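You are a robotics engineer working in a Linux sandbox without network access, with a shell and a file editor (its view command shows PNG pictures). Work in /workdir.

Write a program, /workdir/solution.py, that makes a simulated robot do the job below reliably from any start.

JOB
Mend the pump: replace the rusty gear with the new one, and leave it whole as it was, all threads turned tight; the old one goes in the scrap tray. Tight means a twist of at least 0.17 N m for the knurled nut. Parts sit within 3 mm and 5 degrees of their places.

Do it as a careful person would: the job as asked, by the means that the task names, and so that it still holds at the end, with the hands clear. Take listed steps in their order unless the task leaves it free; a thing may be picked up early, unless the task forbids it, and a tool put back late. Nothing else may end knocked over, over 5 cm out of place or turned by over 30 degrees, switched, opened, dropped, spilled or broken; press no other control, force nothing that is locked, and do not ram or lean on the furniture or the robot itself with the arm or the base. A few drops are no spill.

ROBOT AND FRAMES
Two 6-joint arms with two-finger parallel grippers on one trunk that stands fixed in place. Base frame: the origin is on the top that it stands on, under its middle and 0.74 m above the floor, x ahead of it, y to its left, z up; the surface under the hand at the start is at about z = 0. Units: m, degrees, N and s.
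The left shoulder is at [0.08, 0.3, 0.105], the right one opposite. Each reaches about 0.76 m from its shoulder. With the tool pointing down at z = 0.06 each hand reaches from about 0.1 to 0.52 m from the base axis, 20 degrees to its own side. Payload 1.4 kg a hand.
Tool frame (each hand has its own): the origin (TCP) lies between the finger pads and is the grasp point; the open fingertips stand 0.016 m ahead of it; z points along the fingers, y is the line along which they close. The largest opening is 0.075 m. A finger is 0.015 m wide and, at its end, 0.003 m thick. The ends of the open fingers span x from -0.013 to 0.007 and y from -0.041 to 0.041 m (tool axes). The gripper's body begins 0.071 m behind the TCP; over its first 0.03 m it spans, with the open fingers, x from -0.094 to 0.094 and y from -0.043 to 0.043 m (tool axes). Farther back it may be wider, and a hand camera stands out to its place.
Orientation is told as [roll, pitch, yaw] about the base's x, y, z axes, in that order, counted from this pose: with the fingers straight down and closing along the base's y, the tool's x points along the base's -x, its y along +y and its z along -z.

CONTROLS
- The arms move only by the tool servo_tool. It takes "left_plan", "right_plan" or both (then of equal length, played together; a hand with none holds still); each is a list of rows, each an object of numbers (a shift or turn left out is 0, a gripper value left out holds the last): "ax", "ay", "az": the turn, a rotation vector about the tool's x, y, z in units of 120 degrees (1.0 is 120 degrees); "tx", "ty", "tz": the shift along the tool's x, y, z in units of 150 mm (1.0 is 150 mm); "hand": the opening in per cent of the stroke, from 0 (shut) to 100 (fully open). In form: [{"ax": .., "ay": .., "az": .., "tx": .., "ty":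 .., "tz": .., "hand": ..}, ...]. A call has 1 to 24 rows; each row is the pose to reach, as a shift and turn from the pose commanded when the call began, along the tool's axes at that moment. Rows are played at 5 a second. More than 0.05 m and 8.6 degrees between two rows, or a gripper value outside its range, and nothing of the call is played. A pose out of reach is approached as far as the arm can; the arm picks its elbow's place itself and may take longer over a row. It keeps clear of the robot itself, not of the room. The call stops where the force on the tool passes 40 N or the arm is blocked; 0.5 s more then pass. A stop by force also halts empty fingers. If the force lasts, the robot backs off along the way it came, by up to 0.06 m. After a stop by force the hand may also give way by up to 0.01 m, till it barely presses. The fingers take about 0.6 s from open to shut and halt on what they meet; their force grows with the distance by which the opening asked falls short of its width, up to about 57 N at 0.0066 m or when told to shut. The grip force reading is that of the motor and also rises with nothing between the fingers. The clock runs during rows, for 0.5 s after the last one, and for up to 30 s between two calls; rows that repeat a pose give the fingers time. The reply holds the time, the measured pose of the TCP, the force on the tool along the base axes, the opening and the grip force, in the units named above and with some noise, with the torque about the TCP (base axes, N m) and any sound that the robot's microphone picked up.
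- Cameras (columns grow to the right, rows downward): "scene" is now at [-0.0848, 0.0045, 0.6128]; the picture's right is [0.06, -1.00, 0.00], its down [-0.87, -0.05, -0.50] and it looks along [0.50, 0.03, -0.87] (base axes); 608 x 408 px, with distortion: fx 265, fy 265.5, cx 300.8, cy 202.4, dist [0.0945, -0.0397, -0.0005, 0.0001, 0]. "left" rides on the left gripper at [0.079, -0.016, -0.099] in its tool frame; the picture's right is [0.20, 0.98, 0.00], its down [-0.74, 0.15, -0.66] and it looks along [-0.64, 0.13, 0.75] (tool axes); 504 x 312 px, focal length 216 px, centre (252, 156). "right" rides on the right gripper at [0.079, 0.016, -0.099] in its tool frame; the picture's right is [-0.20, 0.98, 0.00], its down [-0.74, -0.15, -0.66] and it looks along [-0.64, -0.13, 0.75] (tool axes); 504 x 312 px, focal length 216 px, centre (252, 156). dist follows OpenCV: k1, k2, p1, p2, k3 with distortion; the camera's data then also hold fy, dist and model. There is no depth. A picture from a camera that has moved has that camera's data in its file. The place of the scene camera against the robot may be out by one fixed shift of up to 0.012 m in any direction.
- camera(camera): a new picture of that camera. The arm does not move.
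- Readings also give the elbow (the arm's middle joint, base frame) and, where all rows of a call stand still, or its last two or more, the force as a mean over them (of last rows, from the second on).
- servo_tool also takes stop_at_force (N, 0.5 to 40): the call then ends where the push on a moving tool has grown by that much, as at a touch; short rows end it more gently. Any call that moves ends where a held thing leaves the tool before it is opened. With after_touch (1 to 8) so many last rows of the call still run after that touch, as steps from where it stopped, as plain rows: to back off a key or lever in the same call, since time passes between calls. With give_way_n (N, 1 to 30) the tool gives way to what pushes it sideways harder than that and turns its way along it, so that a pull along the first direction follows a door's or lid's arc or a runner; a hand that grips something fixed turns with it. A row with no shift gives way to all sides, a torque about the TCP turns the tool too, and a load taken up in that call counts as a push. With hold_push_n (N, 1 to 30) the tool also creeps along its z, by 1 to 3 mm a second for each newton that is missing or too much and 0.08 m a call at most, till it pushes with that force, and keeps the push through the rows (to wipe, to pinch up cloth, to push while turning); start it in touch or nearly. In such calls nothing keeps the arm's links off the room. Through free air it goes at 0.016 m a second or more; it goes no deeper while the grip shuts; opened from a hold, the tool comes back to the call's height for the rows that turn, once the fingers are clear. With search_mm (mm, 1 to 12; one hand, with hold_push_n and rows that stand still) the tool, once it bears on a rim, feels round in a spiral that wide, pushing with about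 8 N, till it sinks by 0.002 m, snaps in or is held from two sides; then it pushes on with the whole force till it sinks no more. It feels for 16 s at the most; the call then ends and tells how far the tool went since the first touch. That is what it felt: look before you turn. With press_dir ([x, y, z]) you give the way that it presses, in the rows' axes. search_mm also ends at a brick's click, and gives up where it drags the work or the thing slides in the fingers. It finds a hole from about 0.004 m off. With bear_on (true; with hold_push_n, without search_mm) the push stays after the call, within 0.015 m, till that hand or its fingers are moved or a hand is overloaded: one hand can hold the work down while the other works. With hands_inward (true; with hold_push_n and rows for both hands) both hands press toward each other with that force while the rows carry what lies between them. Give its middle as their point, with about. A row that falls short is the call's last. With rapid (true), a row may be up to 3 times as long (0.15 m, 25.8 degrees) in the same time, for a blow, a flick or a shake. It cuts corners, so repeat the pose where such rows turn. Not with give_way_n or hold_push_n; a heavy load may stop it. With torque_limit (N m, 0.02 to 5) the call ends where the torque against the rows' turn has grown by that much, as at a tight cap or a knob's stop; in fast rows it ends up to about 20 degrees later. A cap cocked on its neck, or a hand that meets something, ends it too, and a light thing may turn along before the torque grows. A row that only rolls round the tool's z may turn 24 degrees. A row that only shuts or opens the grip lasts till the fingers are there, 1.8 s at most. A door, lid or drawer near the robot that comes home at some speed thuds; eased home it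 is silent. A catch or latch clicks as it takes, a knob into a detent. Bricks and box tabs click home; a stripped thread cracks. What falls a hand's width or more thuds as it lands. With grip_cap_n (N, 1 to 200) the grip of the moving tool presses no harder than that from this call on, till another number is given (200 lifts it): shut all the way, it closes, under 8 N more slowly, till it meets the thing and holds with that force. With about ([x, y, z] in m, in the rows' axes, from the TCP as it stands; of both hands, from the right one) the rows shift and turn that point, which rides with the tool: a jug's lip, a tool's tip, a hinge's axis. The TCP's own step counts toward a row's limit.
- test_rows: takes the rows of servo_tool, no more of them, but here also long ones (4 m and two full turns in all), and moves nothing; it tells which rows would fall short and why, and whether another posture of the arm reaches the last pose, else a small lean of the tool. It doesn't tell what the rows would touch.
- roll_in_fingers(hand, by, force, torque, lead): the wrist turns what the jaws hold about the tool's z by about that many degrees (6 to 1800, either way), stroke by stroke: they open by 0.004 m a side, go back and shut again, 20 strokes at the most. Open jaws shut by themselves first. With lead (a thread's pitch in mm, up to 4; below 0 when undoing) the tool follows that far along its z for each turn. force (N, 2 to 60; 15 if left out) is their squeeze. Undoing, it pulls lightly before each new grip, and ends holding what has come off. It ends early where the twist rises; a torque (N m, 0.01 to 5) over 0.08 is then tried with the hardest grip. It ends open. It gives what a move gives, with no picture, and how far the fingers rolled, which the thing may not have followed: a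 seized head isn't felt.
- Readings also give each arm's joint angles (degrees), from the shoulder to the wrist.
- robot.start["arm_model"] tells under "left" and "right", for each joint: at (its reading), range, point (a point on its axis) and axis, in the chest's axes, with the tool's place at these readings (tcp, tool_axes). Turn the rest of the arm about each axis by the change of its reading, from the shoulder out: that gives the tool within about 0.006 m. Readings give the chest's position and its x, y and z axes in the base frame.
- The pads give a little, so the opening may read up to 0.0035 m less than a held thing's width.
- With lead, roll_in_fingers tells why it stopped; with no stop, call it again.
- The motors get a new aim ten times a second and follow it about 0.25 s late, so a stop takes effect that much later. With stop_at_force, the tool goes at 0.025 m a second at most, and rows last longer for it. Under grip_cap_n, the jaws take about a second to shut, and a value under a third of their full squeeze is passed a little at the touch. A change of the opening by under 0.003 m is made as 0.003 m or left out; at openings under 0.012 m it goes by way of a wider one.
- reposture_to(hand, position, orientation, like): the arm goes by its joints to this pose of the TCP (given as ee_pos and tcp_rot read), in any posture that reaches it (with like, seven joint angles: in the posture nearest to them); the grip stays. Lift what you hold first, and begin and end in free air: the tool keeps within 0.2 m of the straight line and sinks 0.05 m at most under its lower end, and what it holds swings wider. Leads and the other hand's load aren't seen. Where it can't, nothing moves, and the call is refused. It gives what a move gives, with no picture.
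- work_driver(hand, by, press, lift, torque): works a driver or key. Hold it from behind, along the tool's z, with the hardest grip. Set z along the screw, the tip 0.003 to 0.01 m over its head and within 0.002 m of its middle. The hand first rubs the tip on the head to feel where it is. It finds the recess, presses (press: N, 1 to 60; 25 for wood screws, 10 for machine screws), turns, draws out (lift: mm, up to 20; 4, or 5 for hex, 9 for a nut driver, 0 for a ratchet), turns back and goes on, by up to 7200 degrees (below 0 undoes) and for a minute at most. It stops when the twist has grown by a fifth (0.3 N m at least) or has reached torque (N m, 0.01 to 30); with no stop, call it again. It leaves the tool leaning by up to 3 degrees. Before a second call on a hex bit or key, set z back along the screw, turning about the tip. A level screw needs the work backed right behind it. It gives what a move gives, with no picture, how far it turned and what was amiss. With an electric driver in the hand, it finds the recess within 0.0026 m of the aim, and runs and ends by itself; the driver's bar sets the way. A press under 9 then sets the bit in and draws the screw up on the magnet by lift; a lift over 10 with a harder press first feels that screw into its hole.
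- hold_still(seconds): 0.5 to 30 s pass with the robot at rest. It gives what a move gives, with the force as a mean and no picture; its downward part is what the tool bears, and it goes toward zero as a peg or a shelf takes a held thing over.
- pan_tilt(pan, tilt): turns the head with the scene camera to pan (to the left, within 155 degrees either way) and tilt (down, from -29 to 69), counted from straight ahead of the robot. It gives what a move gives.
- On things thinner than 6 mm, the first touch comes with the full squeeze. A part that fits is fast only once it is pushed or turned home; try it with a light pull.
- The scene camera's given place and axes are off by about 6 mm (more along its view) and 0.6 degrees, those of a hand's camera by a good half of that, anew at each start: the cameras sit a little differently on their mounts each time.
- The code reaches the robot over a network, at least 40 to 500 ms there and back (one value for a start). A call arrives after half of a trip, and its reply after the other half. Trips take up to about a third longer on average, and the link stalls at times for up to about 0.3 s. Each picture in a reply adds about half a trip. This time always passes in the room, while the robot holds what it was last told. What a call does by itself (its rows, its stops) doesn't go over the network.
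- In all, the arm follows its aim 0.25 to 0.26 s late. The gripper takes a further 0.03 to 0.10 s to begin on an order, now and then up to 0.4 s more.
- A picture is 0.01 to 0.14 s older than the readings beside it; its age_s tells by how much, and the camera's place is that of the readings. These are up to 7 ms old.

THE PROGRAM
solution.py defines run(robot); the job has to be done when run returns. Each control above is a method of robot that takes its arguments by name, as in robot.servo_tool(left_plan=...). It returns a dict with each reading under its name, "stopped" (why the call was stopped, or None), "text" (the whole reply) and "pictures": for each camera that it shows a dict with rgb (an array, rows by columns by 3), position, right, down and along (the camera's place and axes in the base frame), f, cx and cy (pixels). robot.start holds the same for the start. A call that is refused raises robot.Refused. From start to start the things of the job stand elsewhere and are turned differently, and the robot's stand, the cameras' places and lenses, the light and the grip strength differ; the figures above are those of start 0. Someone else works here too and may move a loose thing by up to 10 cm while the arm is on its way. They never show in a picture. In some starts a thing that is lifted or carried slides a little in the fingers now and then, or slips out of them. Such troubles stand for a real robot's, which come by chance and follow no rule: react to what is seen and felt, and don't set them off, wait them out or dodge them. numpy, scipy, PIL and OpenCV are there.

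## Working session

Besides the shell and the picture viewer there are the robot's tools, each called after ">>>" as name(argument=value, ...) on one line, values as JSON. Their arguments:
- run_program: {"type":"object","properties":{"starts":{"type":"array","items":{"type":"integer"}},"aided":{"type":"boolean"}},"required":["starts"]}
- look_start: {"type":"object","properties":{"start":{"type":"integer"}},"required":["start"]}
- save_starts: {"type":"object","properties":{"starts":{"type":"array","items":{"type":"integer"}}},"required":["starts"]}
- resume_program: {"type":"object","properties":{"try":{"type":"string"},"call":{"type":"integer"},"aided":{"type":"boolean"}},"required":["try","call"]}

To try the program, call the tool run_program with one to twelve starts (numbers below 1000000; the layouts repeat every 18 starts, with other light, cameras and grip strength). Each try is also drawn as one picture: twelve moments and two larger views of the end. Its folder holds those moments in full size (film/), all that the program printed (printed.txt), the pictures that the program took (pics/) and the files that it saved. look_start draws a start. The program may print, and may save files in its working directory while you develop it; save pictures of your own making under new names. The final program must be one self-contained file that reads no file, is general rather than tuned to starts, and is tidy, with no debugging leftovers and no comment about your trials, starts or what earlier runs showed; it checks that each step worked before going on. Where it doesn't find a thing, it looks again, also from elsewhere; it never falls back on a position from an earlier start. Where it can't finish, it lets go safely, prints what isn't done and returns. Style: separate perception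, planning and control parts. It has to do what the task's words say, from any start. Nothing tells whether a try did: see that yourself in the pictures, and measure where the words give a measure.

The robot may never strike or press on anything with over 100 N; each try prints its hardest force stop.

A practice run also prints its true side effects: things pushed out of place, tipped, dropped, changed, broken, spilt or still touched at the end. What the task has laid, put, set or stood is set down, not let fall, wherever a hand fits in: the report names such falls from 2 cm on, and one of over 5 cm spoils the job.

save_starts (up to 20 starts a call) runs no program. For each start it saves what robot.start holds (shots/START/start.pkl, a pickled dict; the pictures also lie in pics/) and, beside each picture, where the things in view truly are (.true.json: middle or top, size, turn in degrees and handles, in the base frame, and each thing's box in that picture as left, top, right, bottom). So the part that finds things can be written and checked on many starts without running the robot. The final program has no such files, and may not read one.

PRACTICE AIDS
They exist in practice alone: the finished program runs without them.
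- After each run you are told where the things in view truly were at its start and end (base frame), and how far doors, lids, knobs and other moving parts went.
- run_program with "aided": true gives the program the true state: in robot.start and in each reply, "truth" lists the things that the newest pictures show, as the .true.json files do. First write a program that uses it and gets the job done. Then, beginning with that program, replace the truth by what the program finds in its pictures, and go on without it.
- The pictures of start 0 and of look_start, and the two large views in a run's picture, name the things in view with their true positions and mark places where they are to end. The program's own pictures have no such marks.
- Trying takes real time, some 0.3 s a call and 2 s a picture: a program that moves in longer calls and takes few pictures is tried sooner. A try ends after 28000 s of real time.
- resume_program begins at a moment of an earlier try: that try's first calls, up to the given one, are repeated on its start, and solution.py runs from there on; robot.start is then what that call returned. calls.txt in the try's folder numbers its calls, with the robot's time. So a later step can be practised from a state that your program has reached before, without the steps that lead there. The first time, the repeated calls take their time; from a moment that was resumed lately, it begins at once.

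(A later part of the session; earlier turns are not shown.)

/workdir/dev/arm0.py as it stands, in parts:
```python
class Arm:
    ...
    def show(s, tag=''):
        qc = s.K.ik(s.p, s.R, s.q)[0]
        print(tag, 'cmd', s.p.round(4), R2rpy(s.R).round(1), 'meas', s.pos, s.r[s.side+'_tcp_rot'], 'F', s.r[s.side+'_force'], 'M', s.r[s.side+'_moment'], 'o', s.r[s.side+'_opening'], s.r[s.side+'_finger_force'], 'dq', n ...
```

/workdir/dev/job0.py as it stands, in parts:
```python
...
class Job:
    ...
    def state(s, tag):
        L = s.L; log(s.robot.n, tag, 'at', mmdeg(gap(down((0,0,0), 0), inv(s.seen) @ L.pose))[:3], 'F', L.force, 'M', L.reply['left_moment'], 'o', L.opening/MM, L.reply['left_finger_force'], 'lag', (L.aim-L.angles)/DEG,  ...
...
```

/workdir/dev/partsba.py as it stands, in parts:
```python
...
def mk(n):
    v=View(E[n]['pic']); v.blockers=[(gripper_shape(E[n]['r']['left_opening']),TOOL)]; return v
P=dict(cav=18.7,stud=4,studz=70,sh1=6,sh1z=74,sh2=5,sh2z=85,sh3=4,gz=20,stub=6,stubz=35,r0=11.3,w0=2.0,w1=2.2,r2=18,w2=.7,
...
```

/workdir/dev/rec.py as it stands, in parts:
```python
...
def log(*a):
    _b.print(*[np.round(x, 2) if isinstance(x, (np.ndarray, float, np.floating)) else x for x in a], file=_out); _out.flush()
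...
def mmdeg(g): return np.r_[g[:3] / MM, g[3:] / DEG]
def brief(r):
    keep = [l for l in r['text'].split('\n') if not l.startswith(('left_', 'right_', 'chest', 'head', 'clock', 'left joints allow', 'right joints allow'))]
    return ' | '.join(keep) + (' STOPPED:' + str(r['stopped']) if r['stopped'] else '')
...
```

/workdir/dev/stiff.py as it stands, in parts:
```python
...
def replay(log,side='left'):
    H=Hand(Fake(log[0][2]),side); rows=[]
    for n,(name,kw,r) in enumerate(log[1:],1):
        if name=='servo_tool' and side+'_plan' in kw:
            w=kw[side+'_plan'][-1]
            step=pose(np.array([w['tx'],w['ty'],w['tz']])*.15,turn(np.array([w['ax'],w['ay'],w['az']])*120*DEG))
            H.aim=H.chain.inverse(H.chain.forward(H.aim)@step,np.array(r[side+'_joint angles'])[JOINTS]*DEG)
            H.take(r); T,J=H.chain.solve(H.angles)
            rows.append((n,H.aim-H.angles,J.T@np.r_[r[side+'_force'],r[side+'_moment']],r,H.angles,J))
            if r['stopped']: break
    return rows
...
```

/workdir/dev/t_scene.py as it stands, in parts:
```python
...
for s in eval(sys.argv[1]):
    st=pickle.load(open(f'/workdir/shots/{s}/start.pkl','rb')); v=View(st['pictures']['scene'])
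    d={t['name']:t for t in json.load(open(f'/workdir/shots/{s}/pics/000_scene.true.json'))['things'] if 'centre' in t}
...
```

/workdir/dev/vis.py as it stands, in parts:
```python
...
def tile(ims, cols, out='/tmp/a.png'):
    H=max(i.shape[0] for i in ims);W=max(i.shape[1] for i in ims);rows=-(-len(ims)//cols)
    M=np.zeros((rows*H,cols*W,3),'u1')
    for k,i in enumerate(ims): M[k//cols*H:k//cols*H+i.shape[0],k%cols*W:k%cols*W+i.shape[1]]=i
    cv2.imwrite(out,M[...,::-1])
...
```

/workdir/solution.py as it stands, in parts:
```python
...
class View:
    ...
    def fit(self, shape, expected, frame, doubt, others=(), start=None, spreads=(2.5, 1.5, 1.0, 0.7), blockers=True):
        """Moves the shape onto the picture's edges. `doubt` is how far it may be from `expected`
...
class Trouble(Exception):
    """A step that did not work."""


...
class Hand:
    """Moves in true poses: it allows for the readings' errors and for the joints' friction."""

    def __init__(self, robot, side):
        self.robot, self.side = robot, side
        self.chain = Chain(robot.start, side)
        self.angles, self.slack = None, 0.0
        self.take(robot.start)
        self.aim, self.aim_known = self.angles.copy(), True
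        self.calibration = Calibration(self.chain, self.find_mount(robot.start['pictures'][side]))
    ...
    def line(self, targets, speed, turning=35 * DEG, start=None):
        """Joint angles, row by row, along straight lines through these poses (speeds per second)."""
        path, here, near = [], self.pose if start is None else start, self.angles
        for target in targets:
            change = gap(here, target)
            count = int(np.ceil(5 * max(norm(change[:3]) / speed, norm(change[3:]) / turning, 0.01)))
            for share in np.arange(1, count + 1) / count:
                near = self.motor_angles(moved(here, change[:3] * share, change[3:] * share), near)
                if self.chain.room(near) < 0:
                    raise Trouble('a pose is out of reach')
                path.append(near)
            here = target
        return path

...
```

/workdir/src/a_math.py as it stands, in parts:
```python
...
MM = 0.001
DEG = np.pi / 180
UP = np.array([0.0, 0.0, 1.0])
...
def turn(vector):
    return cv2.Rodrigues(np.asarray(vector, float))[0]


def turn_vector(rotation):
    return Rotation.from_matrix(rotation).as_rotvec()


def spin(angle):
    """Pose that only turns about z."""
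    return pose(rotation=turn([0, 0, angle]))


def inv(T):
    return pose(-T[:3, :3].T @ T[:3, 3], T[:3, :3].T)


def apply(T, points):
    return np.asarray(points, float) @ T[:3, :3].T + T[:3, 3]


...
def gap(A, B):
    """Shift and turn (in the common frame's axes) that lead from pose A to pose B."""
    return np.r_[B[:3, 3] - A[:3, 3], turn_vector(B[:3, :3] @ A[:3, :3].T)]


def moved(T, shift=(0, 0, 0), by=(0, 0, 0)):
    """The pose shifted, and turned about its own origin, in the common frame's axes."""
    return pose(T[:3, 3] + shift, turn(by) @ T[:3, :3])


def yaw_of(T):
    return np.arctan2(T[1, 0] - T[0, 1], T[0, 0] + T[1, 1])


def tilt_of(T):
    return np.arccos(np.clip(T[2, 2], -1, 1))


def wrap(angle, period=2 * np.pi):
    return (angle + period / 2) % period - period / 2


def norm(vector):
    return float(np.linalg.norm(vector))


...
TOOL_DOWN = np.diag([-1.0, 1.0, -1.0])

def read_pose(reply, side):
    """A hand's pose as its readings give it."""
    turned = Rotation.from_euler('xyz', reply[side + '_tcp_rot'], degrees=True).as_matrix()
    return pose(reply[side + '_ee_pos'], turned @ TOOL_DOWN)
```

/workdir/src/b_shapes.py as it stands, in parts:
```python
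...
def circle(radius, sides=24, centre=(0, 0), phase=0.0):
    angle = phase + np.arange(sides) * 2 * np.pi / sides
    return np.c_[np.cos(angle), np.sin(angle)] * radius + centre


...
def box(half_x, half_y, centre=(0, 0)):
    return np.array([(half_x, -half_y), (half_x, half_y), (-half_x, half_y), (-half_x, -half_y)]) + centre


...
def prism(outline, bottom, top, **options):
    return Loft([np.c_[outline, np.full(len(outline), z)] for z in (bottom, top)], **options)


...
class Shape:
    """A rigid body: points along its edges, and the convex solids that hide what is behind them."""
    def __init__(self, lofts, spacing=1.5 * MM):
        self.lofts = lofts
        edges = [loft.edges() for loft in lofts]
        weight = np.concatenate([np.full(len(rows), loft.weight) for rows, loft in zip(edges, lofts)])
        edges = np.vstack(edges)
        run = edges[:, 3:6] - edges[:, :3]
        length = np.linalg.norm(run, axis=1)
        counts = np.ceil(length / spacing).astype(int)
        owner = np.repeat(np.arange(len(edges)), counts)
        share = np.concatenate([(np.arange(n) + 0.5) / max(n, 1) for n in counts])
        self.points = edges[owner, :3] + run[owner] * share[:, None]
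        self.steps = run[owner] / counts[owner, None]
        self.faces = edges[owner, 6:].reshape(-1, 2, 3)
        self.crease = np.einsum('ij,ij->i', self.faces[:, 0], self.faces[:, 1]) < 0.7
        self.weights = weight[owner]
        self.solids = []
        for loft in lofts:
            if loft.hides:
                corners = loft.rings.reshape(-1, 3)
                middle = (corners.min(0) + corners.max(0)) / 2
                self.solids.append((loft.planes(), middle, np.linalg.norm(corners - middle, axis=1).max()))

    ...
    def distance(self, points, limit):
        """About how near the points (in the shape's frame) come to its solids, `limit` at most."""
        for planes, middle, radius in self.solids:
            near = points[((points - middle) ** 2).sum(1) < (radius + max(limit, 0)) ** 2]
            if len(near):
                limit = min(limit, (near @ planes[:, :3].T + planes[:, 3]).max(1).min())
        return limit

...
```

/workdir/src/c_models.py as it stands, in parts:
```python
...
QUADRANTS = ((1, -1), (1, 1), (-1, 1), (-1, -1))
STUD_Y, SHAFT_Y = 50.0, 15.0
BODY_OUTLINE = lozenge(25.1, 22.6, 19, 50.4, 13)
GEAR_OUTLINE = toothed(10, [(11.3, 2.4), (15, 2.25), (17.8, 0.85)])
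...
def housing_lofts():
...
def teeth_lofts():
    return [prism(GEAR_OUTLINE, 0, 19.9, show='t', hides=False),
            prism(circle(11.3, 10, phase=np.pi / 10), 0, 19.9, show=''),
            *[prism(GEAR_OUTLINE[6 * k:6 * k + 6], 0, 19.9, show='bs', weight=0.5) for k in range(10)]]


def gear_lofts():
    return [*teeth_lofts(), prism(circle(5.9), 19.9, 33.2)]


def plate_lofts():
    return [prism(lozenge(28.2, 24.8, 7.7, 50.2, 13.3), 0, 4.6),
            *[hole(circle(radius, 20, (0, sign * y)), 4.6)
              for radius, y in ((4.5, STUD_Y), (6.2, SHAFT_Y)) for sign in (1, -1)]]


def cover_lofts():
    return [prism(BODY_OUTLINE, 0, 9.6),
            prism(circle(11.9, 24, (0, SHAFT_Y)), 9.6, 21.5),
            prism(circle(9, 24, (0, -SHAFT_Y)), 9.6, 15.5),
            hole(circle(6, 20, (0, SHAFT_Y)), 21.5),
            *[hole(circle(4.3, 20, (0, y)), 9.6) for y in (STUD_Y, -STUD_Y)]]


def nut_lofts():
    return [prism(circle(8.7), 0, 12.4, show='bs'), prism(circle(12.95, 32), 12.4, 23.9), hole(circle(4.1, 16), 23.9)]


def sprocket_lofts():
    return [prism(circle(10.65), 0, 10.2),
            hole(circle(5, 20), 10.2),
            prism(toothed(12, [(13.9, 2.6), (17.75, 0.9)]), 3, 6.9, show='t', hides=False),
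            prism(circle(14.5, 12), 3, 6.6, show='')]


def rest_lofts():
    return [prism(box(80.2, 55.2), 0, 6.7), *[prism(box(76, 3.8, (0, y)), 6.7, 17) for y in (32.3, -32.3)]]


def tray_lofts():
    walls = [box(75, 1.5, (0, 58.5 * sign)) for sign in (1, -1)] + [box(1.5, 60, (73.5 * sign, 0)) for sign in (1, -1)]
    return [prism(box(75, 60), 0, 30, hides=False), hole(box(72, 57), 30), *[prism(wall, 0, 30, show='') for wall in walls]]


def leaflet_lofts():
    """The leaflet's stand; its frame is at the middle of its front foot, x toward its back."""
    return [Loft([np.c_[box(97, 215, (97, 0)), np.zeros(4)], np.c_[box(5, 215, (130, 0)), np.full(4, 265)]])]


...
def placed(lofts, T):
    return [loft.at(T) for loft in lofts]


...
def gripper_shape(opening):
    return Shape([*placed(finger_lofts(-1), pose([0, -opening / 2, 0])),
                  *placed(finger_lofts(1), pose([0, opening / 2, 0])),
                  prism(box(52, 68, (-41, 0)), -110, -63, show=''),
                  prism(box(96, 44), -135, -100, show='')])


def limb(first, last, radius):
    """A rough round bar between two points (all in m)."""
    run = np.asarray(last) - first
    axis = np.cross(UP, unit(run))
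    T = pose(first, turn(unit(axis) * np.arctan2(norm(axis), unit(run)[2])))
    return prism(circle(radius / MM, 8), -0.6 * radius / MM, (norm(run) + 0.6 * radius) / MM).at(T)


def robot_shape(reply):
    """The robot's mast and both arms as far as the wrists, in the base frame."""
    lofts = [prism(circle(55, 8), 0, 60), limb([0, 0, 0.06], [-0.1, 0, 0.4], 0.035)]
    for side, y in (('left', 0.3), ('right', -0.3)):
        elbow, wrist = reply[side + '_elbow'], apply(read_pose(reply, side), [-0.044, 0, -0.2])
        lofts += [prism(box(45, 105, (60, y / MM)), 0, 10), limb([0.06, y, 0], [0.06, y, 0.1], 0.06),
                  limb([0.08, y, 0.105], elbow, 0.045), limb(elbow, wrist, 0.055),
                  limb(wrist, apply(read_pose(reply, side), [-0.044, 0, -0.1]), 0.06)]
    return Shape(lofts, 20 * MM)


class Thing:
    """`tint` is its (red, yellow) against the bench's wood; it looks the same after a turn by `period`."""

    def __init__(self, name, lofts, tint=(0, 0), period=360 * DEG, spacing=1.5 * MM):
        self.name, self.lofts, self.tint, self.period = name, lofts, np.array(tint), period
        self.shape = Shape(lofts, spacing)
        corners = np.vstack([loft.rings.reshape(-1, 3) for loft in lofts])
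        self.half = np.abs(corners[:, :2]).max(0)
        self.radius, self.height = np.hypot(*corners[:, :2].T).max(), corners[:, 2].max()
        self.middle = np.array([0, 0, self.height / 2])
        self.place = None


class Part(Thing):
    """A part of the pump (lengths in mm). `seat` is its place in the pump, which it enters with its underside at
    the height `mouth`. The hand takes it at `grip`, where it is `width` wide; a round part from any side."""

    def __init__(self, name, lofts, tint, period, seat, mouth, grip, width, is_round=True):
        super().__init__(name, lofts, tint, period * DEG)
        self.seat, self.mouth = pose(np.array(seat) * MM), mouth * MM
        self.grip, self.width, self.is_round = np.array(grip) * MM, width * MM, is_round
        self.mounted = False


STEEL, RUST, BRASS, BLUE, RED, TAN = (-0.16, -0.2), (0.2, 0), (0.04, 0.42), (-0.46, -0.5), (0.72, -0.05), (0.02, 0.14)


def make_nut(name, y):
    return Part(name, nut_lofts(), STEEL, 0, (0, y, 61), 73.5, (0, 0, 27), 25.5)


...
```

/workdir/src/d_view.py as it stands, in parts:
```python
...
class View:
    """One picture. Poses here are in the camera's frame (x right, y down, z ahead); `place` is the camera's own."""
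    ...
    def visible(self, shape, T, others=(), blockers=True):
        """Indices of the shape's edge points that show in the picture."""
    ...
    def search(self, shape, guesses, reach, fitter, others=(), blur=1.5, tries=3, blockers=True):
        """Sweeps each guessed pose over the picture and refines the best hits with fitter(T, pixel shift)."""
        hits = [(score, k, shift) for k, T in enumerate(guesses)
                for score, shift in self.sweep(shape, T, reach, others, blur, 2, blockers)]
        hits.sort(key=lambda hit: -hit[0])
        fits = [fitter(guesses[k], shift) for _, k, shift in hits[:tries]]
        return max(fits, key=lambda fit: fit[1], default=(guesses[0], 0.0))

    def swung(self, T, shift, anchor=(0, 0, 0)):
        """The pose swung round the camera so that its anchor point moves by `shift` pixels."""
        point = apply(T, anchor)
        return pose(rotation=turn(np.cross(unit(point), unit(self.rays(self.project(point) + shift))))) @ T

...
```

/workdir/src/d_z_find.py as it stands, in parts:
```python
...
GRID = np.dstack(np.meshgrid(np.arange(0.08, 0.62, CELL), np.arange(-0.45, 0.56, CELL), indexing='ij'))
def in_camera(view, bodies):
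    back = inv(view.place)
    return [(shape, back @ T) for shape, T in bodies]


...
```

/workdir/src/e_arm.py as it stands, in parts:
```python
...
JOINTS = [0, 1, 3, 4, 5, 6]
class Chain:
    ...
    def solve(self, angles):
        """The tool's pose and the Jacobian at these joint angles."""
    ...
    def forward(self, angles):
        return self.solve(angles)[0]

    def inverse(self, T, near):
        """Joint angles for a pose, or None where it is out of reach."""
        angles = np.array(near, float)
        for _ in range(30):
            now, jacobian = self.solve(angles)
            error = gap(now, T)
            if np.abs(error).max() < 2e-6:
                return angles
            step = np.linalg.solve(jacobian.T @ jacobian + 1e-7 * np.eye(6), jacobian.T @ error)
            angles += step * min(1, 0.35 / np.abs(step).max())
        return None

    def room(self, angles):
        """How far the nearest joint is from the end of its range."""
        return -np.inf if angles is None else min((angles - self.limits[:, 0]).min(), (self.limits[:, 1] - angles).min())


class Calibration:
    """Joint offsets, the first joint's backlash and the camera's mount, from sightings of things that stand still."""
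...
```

```bash
cd /workdir && python3 - <<'E'
p='/workdir/src/c_models.py'; s=open(p).read()
i=s.index('def robot_shape'); j=s.index('class Thing')
s=s[:i]+'''def robot_shape(reply, sides):
    """The robot's mast and these arms as far as their grippers, in the base frame."""
    lofts = [prism(circle(55, 8), 0, 60), limb([0, 0, 0.06], [-0.1, 0, 0.4], 0.035)]
    for side in sides:
        y, tool = FOOT_Y[side], read_pose(reply, side)
        elbow, wrist = reply[side + '_elbow'], apply(tool, [-0.044, 0, -0.2])
        lofts += [prism(box(45, 105, (60, y / MM)), 0, 10), limb([0.06, y, 0], [0.06, y, 0.1], 0.06),
                  limb([0.08, y, 0.105], elbow, 0.045), limb(elbow, wrist, 0.055),
                  limb(wrist, apply(tool, [-0.044, 0, -0.1]), 0.06), prism(box(45, 50, (-25, 0)), -70, 20).at(tool)]
    return Shape(lofts, 20 * MM)


'''+s[j:]
s=s.replace("STUD_Y, SHAFT_Y = 50.0, 15.0\n","FOOT_Y = {'left': 0.3, 'right': -0.3}\nSTUD_Y, SHAFT_Y = 50.0, 15.0\n")
i=s.index('def make_nut')
s=s[:i]+'''class Bench:
    """What is known to stand where. A part is mounted in the pump, or has a place, or is in the hand or lost."""

    def __init__(self):
        self.old_gear, self.new_gear = (Part(name, gear_lofts(), tint, 36, (0, -SHAFT_Y, 26), 46, (0, 0, 37.5), 12)
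                                        for name, tint in (('rusty gear', RUST), ('new gear', STEEL)))
        self.plate = Part('wear plate', plate_lofts(), BRASS, 180, (0, 0, 46), 86, (0, 0, 13), 56.5, False)
        self.cover = Part('cover', cover_lofts(), BLUE, 360, (0, 0, 51), 86, (0, 3, 18), 50.5, False)
        self.nuts = [Part(name, nut_lofts(), STEEL, 0, (0, y, 61), 73.5, (0, 0, 28), 25.5)
                     for name, y in (('first nut', STUD_Y), ('second nut', -STUD_Y))]
        self.sprocket = Part('sprocket', sprocket_lofts(), STEEL, 30, (0, SHAFT_Y, 74), 86, (0, 0, 16), 34.5)
        self.parts = [self.old_gear, self.new_gear, self.plate, self.cover, *self.nuts, self.sprocket]
        for part in self.parts:
            part.mounted = part is not self.new_gear
        self.shapes = {}
        self.pump = Thing('pump', self.pump_shape().lofts, BLUE)
        self.drive_gear = Thing('drive gear', teeth_lofts(), STEEL, 36 * DEG)
        self.tray = Thing('scrap tray', tray_lofts(), RED, 180 * DEG, 3 * MM)
        self.rest = Thing('ribbed rest', rest_lofts(), TAN, 180 * DEG, 3 * MM)
        self.leaflet = Thing('leaflet', leaflet_lofts(), spacing=20 * MM)
        self.robot = []

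    def pump_shape(self, without=None):
        """The housing with what is mounted on it."""
        parts = [part for part in self.parts[2:] if part.mounted and part is not without]
        key = tuple(part.name for part in parts)
        if key not in self.shapes:
            self.shapes[key] = Shape(housing_lofts() + [loft for part in parts for loft in placed(part.lofts, part.seat)])
        return self.shapes[key]

    def loose_things(self, without=None):
        return [thing for thing in (self.leaflet, self.tray, self.rest, *(p for p in self.parts if not p.mounted))
                if thing.place is not None and thing is not without]

    def bodies(self, without=None):
        """(shape, pose) of everything that is in the way."""
        pump = [] if self.pump.place is None or without is self.pump else [(self.pump_shape(without), self.pump.place)]
        return pump + [(thing.shape, thing.place) for thing in self.loose_things(without)] + self.robot
'''
open(p,'w').write(s)

p='/workdir/src/b_shapes.py'; s=open(p).read()
s=s.replace('''        """About how near the points (in the shape's frame) come to its solids, `limit` at most."""
''','''        """About how near the points (in the shape's frame) come to its solids, `limit` at most."""
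        points = points[((points > self.bounds[0] - max(limit, 0)) & (points < self.bounds[1] + max(limit, 0))).all(1)]
        if not len(points):
            return limit
''')
s=s.replace('''        self.solids = []
''','''        self.corners = np.vstack([loft.rings.reshape(-1, 3) for loft in lofts])
        self.bounds = self.corners.min(0), self.corners.max(0)
        self.solids = []
''')
open(p,'w').write(s)
p='/workdir/src/c_models.py'; s=open(p).read()
s=s.replace('''        corners = np.vstack([loft.rings.reshape(-1, 3) for loft in lofts])
        self.half''','''        corners = self.shape.corners
        self.half''')
open(p,'w').write(s)

p='/workdir/src/a_math.py'; s=open(p).read()
s=s.replace('''

def read_pose''','''

def pointing_down(position, yaw, pitch=0.0):
    """A tool pose with the fingers down, turned about the vertical and pitched about their closing line."""
    return pose(position, turn(UP * yaw) @ TOOL_DOWN @ turn([0, pitch, 0]))


def heading(tool):
    return yaw_of(tool[:3, :3] @ TOOL_DOWN)


def backed(tool, distance):
    return tool @ pose([0, 0, -distance])


def read_pose''')
open(p,'w').write(s)

p='/workdir/src/e_arm.py'; s=open(p).read()
s=s.replace('''    def room(self, angles):''','''    def bearing(self, point):
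        x, y = np.asarray(point)[:2] - self.foot
        return np.arctan2(y, x)

    def usual(self, T):
        """Rough joint angles for a pose with the tool more or less down."""
        bearing = self.bearing(T[:3, 3])
        angles = self.zero.copy()
        angles[0] += (bearing - self.bearing(self.tool[:3, 3])) * np.sign(self.axes[0, 2])
        angles[5] += wrap(heading(T) - heading(self.tool) - bearing) * np.sign(self.axes[5, 2])
        return angles

    def leaned(self, T, angle, about=None):
        """The pose with the fingers swung away from the shoulder."""
        about = T[:3, 3] if about is None else about
        bearing = self.bearing(about)
        swing = pose(about, turn(angle * np.array([np.sin(bearing), -np.cos(bearing), 0])))
        return swing @ pose(-about) @ T

    def room(self, angles):''')
s+='''

class Friction:
    """How far each joint trails its aim: a sag that drifts with posture and load, and a friction either way."""

    def __init__(self):
        self.state = np.array([[0, -0.2, 0, 0.05, 0, 0], [0.3, 0.75, 0.72, 0.6, 0.42, 0.38]]).T * DEG
        self.spread = np.tile(np.diag([0.2 * DEG, 0.15 * DEG]) ** 2, (6, 1, 1))

    def lag(self, way):
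        return self.state[:, 0] + way * self.state[:, 1]

    def learn(self, way, lag):
        for k in np.flatnonzero(way):
            spread, row = self.spread[k] + np.diag([0.07 * DEG, 0.015 * DEG]) ** 2, np.array([1, way[k]])
            gain = spread @ row / (row @ spread @ row + (0.16 * DEG) ** 2)
            self.state[k] += gain * np.clip(lag[k] - row @ self.state[k], -0.5 * DEG, 0.5 * DEG)
            self.spread[k] = spread - np.outer(gain, row @ spread)
'''
open(p,'w').write(s)
E
cat > src/f_hand.py <<'E'


# ======================================================================================
# Control: one hand
# ======================================================================================

class Trouble(Exception):
    """A step that did not work."""


STROKE = 75 * MM


class Hand:
    """Moves in true poses: it allows for the readings' errors and for the joints' friction."""

    def __init__(self, robot, side):
        self.robot, self.side = robot, side
        self.chain, self.friction = Chain(robot.start, side), Friction()
        self.angles, self.slack = None, 0.0
        self.take(robot.start)
        self.aim, self.aim_known = self.angles.copy(), True
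        view = View(robot.start['pictures'][side])
        self.wood = view.wood
        self.calibration = Calibration(self.chain, find_mount(view, read_pose(robot.start, side), self.opening))

    # ---- readings

    def take(self, reply):
        self.reply = reply
        rough = np.array(reply[self.side + '_joint angles'])[JOINTS] * DEG
        now, jacobian = self.chain.solve(rough)
        scale = 1 / np.r_[[0.04 * MM] * 3, [0.04 * DEG] * 9]
        misfit = np.r_[gap(now, read_pose(reply, self.side)), np.zeros(6)]
        angles = rough + np.linalg.lstsq(np.vstack([jacobian, np.eye(6)]) * scale[:, None], misfit * scale, rcond=None)[0]
        if self.angles is not None:
            self.slack = float(np.clip(self.slack - (angles[0] - self.angles[0]) / (0.17 * DEG), -1, 1))
        self.angles = angles
        self.opening = reply[self.side + '_opening']
        self.force = np.array(reply[self.side + '_force'])
        self.moment = np.array(reply[self.side + '_moment'])

    @property
    def pose(self):
        return self.chain.forward(self.angles + self.calibration.offsets(self.slack))

    @property
    def shape(self):
        return gripper_shape(round(self.opening * 2000) / 2000)

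    def look(self):
        view = View(self.robot.camera(camera=self.side)['pictures'][self.side], self.wood)
        mount = self.calibration.mount()
        view.tool, view.place = inv(mount), self.pose @ mount
        view.blockers = [(self.shape, view.tool)]
        return view

    # ---- reach

    def motor_angles(self, T, near=None):
        offsets = self.calibration.offsets(0)
        angles = self.chain.inverse(T, self.chain.usual(T) if near is None else near + offsets)
        return None if angles is None else angles - offsets

    def pose_at(self, angles):
        return self.chain.forward(angles + self.calibration.offsets(0))

    def reaches(self, T, margin=1.5 * DEG):
        return self.chain.room(self.motor_angles(T)) > margin

    def eased(self, T, about=None, margin=1.2 * DEG):
        """Joint angles for the pose, the tool leaning outward as far as the reach demands; None where that won't do."""
        angles = None
        for lean in np.arange(0, 56, 1.5) * DEG:
            angles = self.motor_angles(self.chain.leaned(T, lean, about), angles)
            if self.chain.room(angles) > margin:
                return angles
        return None

    # ---- motion

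    def send(self, aims, openings=None, **options):
        """Plays rows that aim the motors at these joint angles; `openings` maps a row's number to the fingers'
        opening from there on. True if all rows were played."""
        limits = np.array([0.045, 8 * DEG]) * (3 if options.get('rapid') else 1)
        rows, last = [], self.aim
        for number, aim in enumerate(aims):
            step = gap(self.chain.forward(last), self.chain.forward(aim))
            count = int(max(np.array([norm(step[:3]), norm(step[3:])]) / limits)) + 1
            rows += [(last + (aim - last) * (k + 1) / count, (openings or {}).get(number)) for k in range(count)]
            last = aim
        for first in range(0, len(rows), 24):
            back, plan = inv(self.chain.forward(self.aim)), []
            for aim, opening in rows[first:first + 24]:
                step = back @ self.chain.forward(aim)
                values = np.r_[step[:3, 3] / 0.15, turn_vector(step[:3, :3]) / (120 * DEG)]
                plan.append(dict(zip(('tx', 'ty', 'tz', 'ax', 'ay', 'az'), map(float, values))))
                if opening is not None:
                    plan[-1]['hand'] = float(np.clip(100 * opening / STROKE, 0, 100))
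            self.take(self.robot.servo_tool(**{self.side + '_plan': plan}, **options))
            if self.reply['stopped'] or 'out of reach' in self.reply['text']:
                log('STOP', brief(self.reply))  #dev
                self.aim, self.aim_known = self.angles.copy(), False
                return False
            self.aim = np.array(aim)
        return True

    def find_aim(self):
        """After a stop it is not known where the motors aim; in free air this sets it anew."""
        if not self.aim_known:
            T = self.chain.forward(self.angles)
            turned = Rotation.from_matrix(T[:3, :3] @ TOOL_DOWN).as_euler('xyz', degrees=True)
            aim = self.angles.copy()
            try:
                self.take(self.robot.reposture_to(hand=self.side, position=T[:3, 3].tolist(), orientation=turned.tolist(),
                                                  like=list(self.reply[self.side + '_joint angles'])))
                self.aim, self.aim_known = aim, not self.reply['stopped']
            except self.robot.Refused:
                pass

    def lead(self, path, free):
        """Aims that run ahead of a path of joint angles by what the friction holds back, and each joint's last run."""
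        aims, aim, at, run = [], self.aim.copy(), self.angles.copy(), np.zeros(6)
        backlash = self.calibration.values[6]
        link = at[0] + self.slack * backlash
        for angles in path:
            angles = angles.copy()
            if abs(angles[0] - link) > 0.03 * DEG:
                angles[0], link = angles[0] + np.sign(angles[0] - link) * backlash, angles[0]
            else:
                angles[0] = at[0]
            step = np.where(np.abs(angles - at) > 0.03 * DEG, angles - at, 0)
            way = np.sign(step)
            lag = self.friction.lag(way)
            if free and norm(path[-1] - self.angles) < 3 * DEG:
                lag = lag + way * np.clip(way * (aim - at - lag), 0, 0.25 * DEG)
            aim = np.where(way, angles + lag, aim)
            run = np.where(way * run < 0, 0, run) + step
            at = at + step
            aims.append(np.clip(aim, self.chain.limits[:, 0] + 0.1 * DEG, self.chain.limits[:, 1] - 0.1 * DEG))
        return aims, run

    def follow(self, path, openings=None, free=True, **options):
        """Moves through these joint angles, in free air or in touch with something. False if it was stopped."""
        aims, run = self.lead(path + path[-1:], free)
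        whole = self.send(aims, openings, **options)
        if whole and free and self.aim_known:
            self.friction.learn(np.sign(run) * (np.abs(run) > 0.4 * DEG), self.aim - self.angles)
        return whole

    def line(self, start, target, speed, ease=False):
        """Joint angles, row by row, along a straight line (speed in m a second)."""
        change, path = gap(start, target), []
        count = int(np.ceil(5 * max(norm(change[:3]) / speed, norm(change[3:]) / (35 * DEG), 0.01)))
        for share in np.arange(1, count + 1) / count:
            T = moved(start, change[:3] * share, change[3:] * share)
            path.append(self.eased(T) if ease else self.motor_angles(T, path[-1] if path else None))
            if self.chain.room(path[-1]) < -3 * DEG:
                raise Trouble('a pose is out of reach')
        return path

    def go(self, target, speed=0.05, free=True, ease=False, opening=None):
        return self.follow(self.line(self.pose, target, speed, ease), None if opening is None else {0: opening}, free)

    def settle(self, target, within=0.5 * MM, tries=4, point=(0, 0, 0)):
        """Creeps up to a pose until this point of the tool is so near its place, seen from above."""
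        for _ in range(tries):
            error = gap(self.pose @ pose(point), target @ pose(point))
            if norm(error[:3] * (1, 1, 0.3)) < within and norm(error[3:]) < 0.5 * DEG:
                break
            self.go(target, 0.04)
        log('   settled', mmdeg(gap(self.pose @ pose(point), target @ pose(point))), _)  #dev

    def relax(self):
        """Stops pushing, and stays where it is."""
        self.send([self.angles + self.friction.lag(0)] * 2)

    def grip(self, opening, force=200):
        self.send([self.aim] * 2, {0: opening}, grip_cap_n=force)
E
cat >> src/d_z_find.py <<'E'


def find_mount(view, tool, opening):
    """The camera's true pose on the tool, from where the fingers show."""
    gripper, told = gripper_shape(opening), inv(view.place) @ tool
    doubt = np.r_[[4 * MM] * 3, [0.3 * DEG] * 3]

    def fitter(T, shift):
        return view.fit(gripper, told, np.eye(4), doubt, start=view.slid(T, shift, UP), spreads=(3, 2, 1.5, 1, 0.7))

    T, score = view.search(gripper, [moved(told, (0, 0, z * MM)) for z in (-5, 0, 5)], 18, fitter)
    log('mount', score, mmdeg(gap(told, T)))  #dev
    return inv(T if score > 0.35 else told)


def fit_afresh(view, shape, expected, others=()):
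    """Pose (in the camera) and score of a large body, while the camera's own pose is still rough."""
    told = inv(view.place) @ expected
    doubt = np.r_[[12 * MM] * 3, [4 * DEG] * 3]

    def fitter(T, shift):
        start = view.swung(T, shift, (0, 0, 0.04))
        return view.fit(shape, told, np.eye(4), doubt, others, start, spreads=(4, 3, 2, 1.5, 1, 0.7))

    guesses = [spin(roll * DEG) @ moved(told, told[:3, 3] * far) for roll in (-6, -2, 2, 6) for far in (-0.05, 0.05)]
    return view.search(shape, guesses, 55, fitter, others, blur=2.0, tries=4)


def fit_in_hand(view, part, hold):
    """Pose in the tool frame and score of a part that is thought to be held so; it may have slid."""
    expected = view.tool @ hold
    T, score = view.fit(part.shape, expected, view.tool, np.r_[1.5 * MM, 0.4 * MM, 0.8 * MM, 0.6 * DEG, 1.5 * DEG, 4 * DEG])
    doubt = np.r_[3 * MM, 0.5 * MM, 4 * MM, 0.8 * DEG, 6 * DEG, 8 * DEG]

    def fitter(guess, shift):
        start = view.slid(guess, shift, view.tool[:3, 0], part.middle)
        return view.fit(part.shape, expected, view.tool, doubt, start=start)

    guesses = [view.tool @ pose(rotation=turn([0, pitch * DEG, 0])) @ hold for pitch in (-12, -6, 0, 6, 12)]
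    slid, better = view.search(part.shape, guesses, 10, fitter)
    log('   in hand', part.name, score, mmdeg(gap(hold, inv(view.tool) @ T)), better, mmdeg(gap(hold, inv(view.tool) @ slid)))  #dev
    return (inv(view.tool) @ slid, better) if better > score + 0.05 else (inv(view.tool) @ T, score)


def rise_on_pump(view, part, pump, seat, others, highest):
    """How far above its seat a part sits on its pins, how it is tilted there, and the fit's score."""
    back, others = inv(view.place), in_camera(view, others)
    poses = [back @ pump @ pose(UP * z) @ seat for z in np.arange(-1 * MM, highest, 0.8 * MM)]
    scores = [view.score(part.shape, T, view.visible(part.shape, T, others)) for T in poses]
    T = poses[int(np.argmax(scores))]
    doubt = np.r_[0.25 * MM, 0.25 * MM, 2 * MM, 1 * DEG, 1 * DEG, 3 * DEG]
    T, score = view.fit(part.shape, T, T, doubt, others, spreads=(1.5, 1.0, 0.7))
    off = inv(back @ pump @ seat) @ T
    return off[2, 3], tilt_of(off), score
E
cat > src/g_plan.py <<'E'


# ======================================================================================
# Planning: routes, grips and free spots
# ======================================================================================

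def clearance(movers, bodies, limit):
    """About how near the moving (shape, pose) pairs come to the standing ones, `limit` at most."""
    for shape, T in movers:
        for other, place in bodies:
            between = inv(place) @ T
            limit = other.distance(apply(between, shape.skin), limit)
            limit = shape.distance(apply(inv(between), other.skin), limit)
    return limit


def lowest(movers):
    return min(apply(T, shape.corners)[:, 2].min() for shape, T in movers)


def distance_to(thing, points):
    """From points (x, y) to the thing's footprint."""
    local = (np.asarray(points) - thing.place[:2, 3]) @ spin(yaw_of(thing.place))[:2, :2]
    low, high = thing.shape.bounds
    return np.linalg.norm(np.maximum(0, np.maximum(low[:2] - local, local - high[:2])), axis=-1)


class Planner:
    MARGIN = 11 * MM        # kept from everything on the way
    CRUISE = 42 * MM        # the hand and its load stay this far above the bench, over what may have been moved there

    def __init__(self, hand, bench):
        self.hand, self.bench = hand, bench

    def route(self, target, load, opening):
        """Joint angles, row by row, that lead up, across and down to the target."""
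        hand, here = self.hand, self.hand.pose
        carried = [(gripper_shape(round(max(opening, hand.opening), 3)), np.eye(4))] + load
        bodies = self.bench.bodies()
        floor = self.CRUISE if norm((target - here)[:2, 3]) > 25 * MM else 0
        pace = np.array([0.03, 7 * DEG]) if load else np.array([0.045, 16 * DEG])

        def is_clear(angles):
            movers = [(shape, hand.pose_at(angles) @ T) for shape, T in carried]
            return lowest(movers) > floor and clearance(movers, bodies, self.MARGIN) >= self.MARGIN

        for height in np.arange(0.03, 0.21, 0.008):
            tops = [moved(T, UP * max(0, height - T[2, 3])) for T in (here, target)]
            first, last = (hand.eased(T) for T in tops)
            if first is None or last is None or not is_clear(first) or not is_clear(last):
                continue
            change = gap(*tops)
            count = int(max(norm(change[:3]) / pace[0], np.abs(last - first).max() / pace[1], norm(change[3:]) / pace[1])) + 1
            shares = (1 - np.cos(np.linspace(0, np.pi, int(1.3 * count) + 2))) / 4 + np.linspace(0, 0.5, int(1.3 * count) + 2)
            across = [first + (last - first) * share for share in shares]
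            if all(is_clear(first + (last - first) * share) for share in np.linspace(0, 1, 2 * count + 3)[1:-1]):
                up = hand.line(here, tops[0], 0.07, True) if tops[0][2, 3] > here[2, 3] + 1 * MM else []
                down = hand.line(tops[1], target, 0.07, True) if tops[1][2, 3] > target[2, 3] + 1 * MM else []
                return up + across + across[-1:] * bool(down) + down
        raise Trouble('there is no clear way for the hand')

    def is_free(self, tool, opening, without, margin):
        """Whether the gripper fits in at this pose."""
        movers = [(gripper_shape(round(opening, 3)), tool)]
        return lowest(movers) > -1.5 * MM and clearance(movers, self.bench.bodies(without), margin) >= margin

    def viewpoint(self, point, distance=0.11):
        """A pose from which the hand's camera sees the bench round this point; None if there is none."""
        hand = self.hand
        for farther in (0, 0.03, 0.06):
            for turned in (0, -45, 45, -90, 90):
                tool = pointing_down(point, hand.chain.bearing(point) + turned * DEG) @ pose([0.02, 0, -distance - farther])
                angles = hand.eased(tool, np.asarray(point), 3 * DEG)
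                if angles is not None and self.is_free(hand.pose_at(angles), STROKE, None, self.MARGIN + 3 * MM):
                    return hand.pose_at(angles)
        return None

    # ---- at the pump

    def seatings(self, part, hold):
        """The poses in the pump's frame in which the part, held so, can be put in; the handiest first."""
        hand, pump = self.hand, self.bench.pump.place
        options = []
        for k in range(round(360 * DEG / part.key)):
            seat = part.seat @ spin(k * part.key)
            tool = seat @ inv(hold)
            options.append((abs(wrap(heading(tool) - part.approach, np.pi)), seat, pump @ tool))
        for _, seat, tool in sorted(options, key=lambda option: option[0]):
            if (hand.reaches(tool, 4 * DEG) and hand.reaches(moved(tool, UP * (part.mouth - seat[2, 3] + 5 * MM)))
                    and self.is_free(tool, part.width + 8 * MM, part, 1.5 * MM)):
                yield seat

    def stroke(self, centre, low, high):
        """The widest range of headings, half a turn at most, through which the tool can turn about a stud."""
        hand = self.hand
        yaws = hand.chain.bearing(centre[:3, 3]) - yaw_of(centre) + np.arange(-110, 111, 10) * DEG
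        good = [all(hand.reaches(centre @ pointing_down(UP * z, yaw)) for z in (low, high)) for yaw in yaws]
        for span in range(18, 3, -1):
            firsts = [k for k in range(len(yaws) - span) if all(good[k:k + span + 1])]
            if firsts:
                first = firsts[len(firsts) // 2]
                return yaws[first], yaws[first + span]
        raise Trouble('the hand cannot turn at the nut')

    # ---- on the bench

    def grips(self, part):
        """Tool poses in the part's frame at which the hand can take it where it is; the handiest first."""
        hand, place = self.hand, part.place
        bearing = hand.chain.bearing(place[:3, 3]) - yaw_of(place)
        yaws = np.arange(0, 360, 15) * DEG if part.is_round else np.array([-90, 90]) * DEG
        wanted = part.approach if part.key > 100 * DEG else bearing
        yaws = sorted(yaws, key=lambda yaw: abs(wrap(yaw - wanted)))
        for margin in (6 * MM, 2 * MM):
            for pitch in np.array([0, -12, -24, -36]) * DEG:
                for yaw in yaws:
                    grip = pointing_down(part.grip, yaw, pitch)
                    grip = moved(grip, UP * (0.006 * np.sin(-pitch) - 0.016 * (1 - np.cos(pitch))))
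                    tool = place @ grip
                    if (hand.reaches(tool, 3 * DEG) and hand.reaches(backed(tool, part.height + 8 * MM))
                            and self.is_free(tool, part.opening, part, margin if part.is_round else 1 * MM)):
                        yield grip

    def free_spots(self, part):
        """Points (x, y) on the bench with room for the part and the fingers; the nearest to the pump first."""
        bench = self.bench
        points = GRID[::4, ::4].reshape(-1, 2)
        room = np.min([distance_to(thing, points) for thing in (bench.pump, *bench.loose_things(part))], 0)
        reach = np.linalg.norm(points - self.hand.chain.foot, axis=1)
        good = (room > part.radius + 24 * MM) & (reach > 0.2) & (reach < 0.39) & (points[:, 0] > 0.13 + part.radius)
        cost = np.linalg.norm(points - bench.pump.place[:2, 3], axis=1) + 0.5 * points[:, 0]
        return points[good][np.argsort(cost[good])]

    def can_set_down(self, part, hold, place):
        tool = place @ inv(hold)
        return (self.hand.reaches(tool, 4 * DEG) and self.hand.reaches(moved(tool, UP * 0.025))
                and self.is_free(moved(tool, UP * 1 * MM), part.opening, part, 3 * MM))

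    def parking(self, part, hold):
        """Where to put the part for the time being, turned as nearly as may be as it sits in the pump."""
        bench, places = self.bench, []
        if not part.is_round and bench.rest.place is not None:
            slots = [bench.rest.place @ pose([x, 0, bench.rest.height]) for x in (-0.04, 0.04)]
            others = [p for p in bench.loose_things(part) if isinstance(p, Part)]
            slots = [T for T in slots if all(distance_to(p, T[:2, 3]) > 0.04 for p in others)]
            places += [T @ spin(yaw) for T in sorted(slots, key=lambda T: T[0, 3]) for yaw in (0, np.pi)]
        pump_yaw = yaw_of(bench.pump.place)
        places += [pose([x, y, 0]) @ spin(pump_yaw + yaw * DEG) for x, y in self.free_spots(part)[:40:2]
                   for yaw in (0, 45, -45, 90, -90, 135, -135, 180)]
        for place in places:
            if self.can_set_down(part, hold, place):
                return place
        raise Trouble(f'there is no room to put the {part.name} down')

    def into_tray(self, part, hold):
        """The tool pose that sets the part on the tray's floor, leaning as little as the reach allows."""
        hand, tray = self.hand, self.bench.tray
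        points = [apply(tray.place, [x, y, 0.004]) for x in (-0.03, 0, 0.03) for y in (-0.015, 0, 0.015)]
        points.sort(key=lambda point: norm(point[:2] - hand.chain.foot))
        for lean in np.arange(0, 61, 4) * DEG:
            for point in points[:5]:
                for turned in (60, 90, 30, 0, -30, -60):
                    tool = hand.chain.leaned(pointing_down(point, hand.chain.bearing(point) + turned * DEG), lean)
                    load = tool @ hold
                    tool = moved(tool, np.r_[(point - apply(load, part.middle))[:2], point[2] - lowest([(part.shape, load)])])
                    if (hand.reaches(tool, 3 * DEG) and hand.reaches(moved(tool, UP * 0.045))
                            and self.is_free(tool, part.opening, part, 8 * MM)):
                        return tool
        raise Trouble('the scrap tray is out of reach')
E
python3 - <<'E'
p='/workdir/src/c_models.py'; s=open(p).read()
i=s.index('class Part(Thing)'); j=s.index('STEEL, RUST')
s=s[:i]+'''class Part(Thing):
    """A part of the pump (mm and degrees). `seat` is its place there, which fits it again after a turn by `key`; it
    enters with its underside at the height `mouth`, the tool best at the heading `approach`. The hand takes it at
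    `grip`, where it is `width` wide: a round part from any side, the others across their length."""

    def __init__(self, name, lofts, tint, period, seat, key, mouth, approach, grip, width):
        super().__init__(name, lofts, tint, period * DEG)
        self.seat, self.key, self.mouth, self.approach = pose(np.array(seat) * MM), key * DEG, mouth * MM, approach * DEG
        self.grip, self.width, self.opening = np.array(grip) * MM, width * MM, (width + 14) * MM
        self.is_round = period < 90
        self.mounted = False


'''+s[j:]
i=s.index("        self.old_gear, self.new_gear ="); j=s.index("        self.parts = [")
s=s[:i]+'''        self.old_gear, self.new_gear = (
            Part(name, gear_lofts(), tint, period=36, seat=(0, -SHAFT_Y, 26), key=36, mouth=46, approach=-60,
                 grip=(0, 0, 37.5), width=12) for name, tint in (('rusty gear', RUST), ('new gear', STEEL)))
        self.plate = Part('wear plate', plate_lofts(), BRASS, period=180, seat=(0, 0, 46), key=360, mouth=86,
                          approach=-90, grip=(0, 0, 13), width=56.5)
        self.cover = Part('cover', cover_lofts(), BLUE, period=360, seat=(0, 0, 51), key=360, mouth=86,
                          approach=-90, grip=(0, 3, 18), width=50.5)
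        self.nuts = [Part(name, nut_lofts(), STEEL, period=0, seat=(0, y, 61), key=15, mouth=73.5, approach=60,
                          grip=(0, 0, 28), width=25.5) for name, y in (('first nut', STUD_Y), ('second nut', -STUD_Y))]
        self.sprocket = Part('sprocket', sprocket_lofts(), STEEL, period=30, seat=(0, SHAFT_Y, 74), key=360, mouth=86,
                             approach=-90, grip=(0, 0, 16), width=34.5)
'''+s[j:]
open(p,'w').write(s)
E
```

```text
(no output)
```

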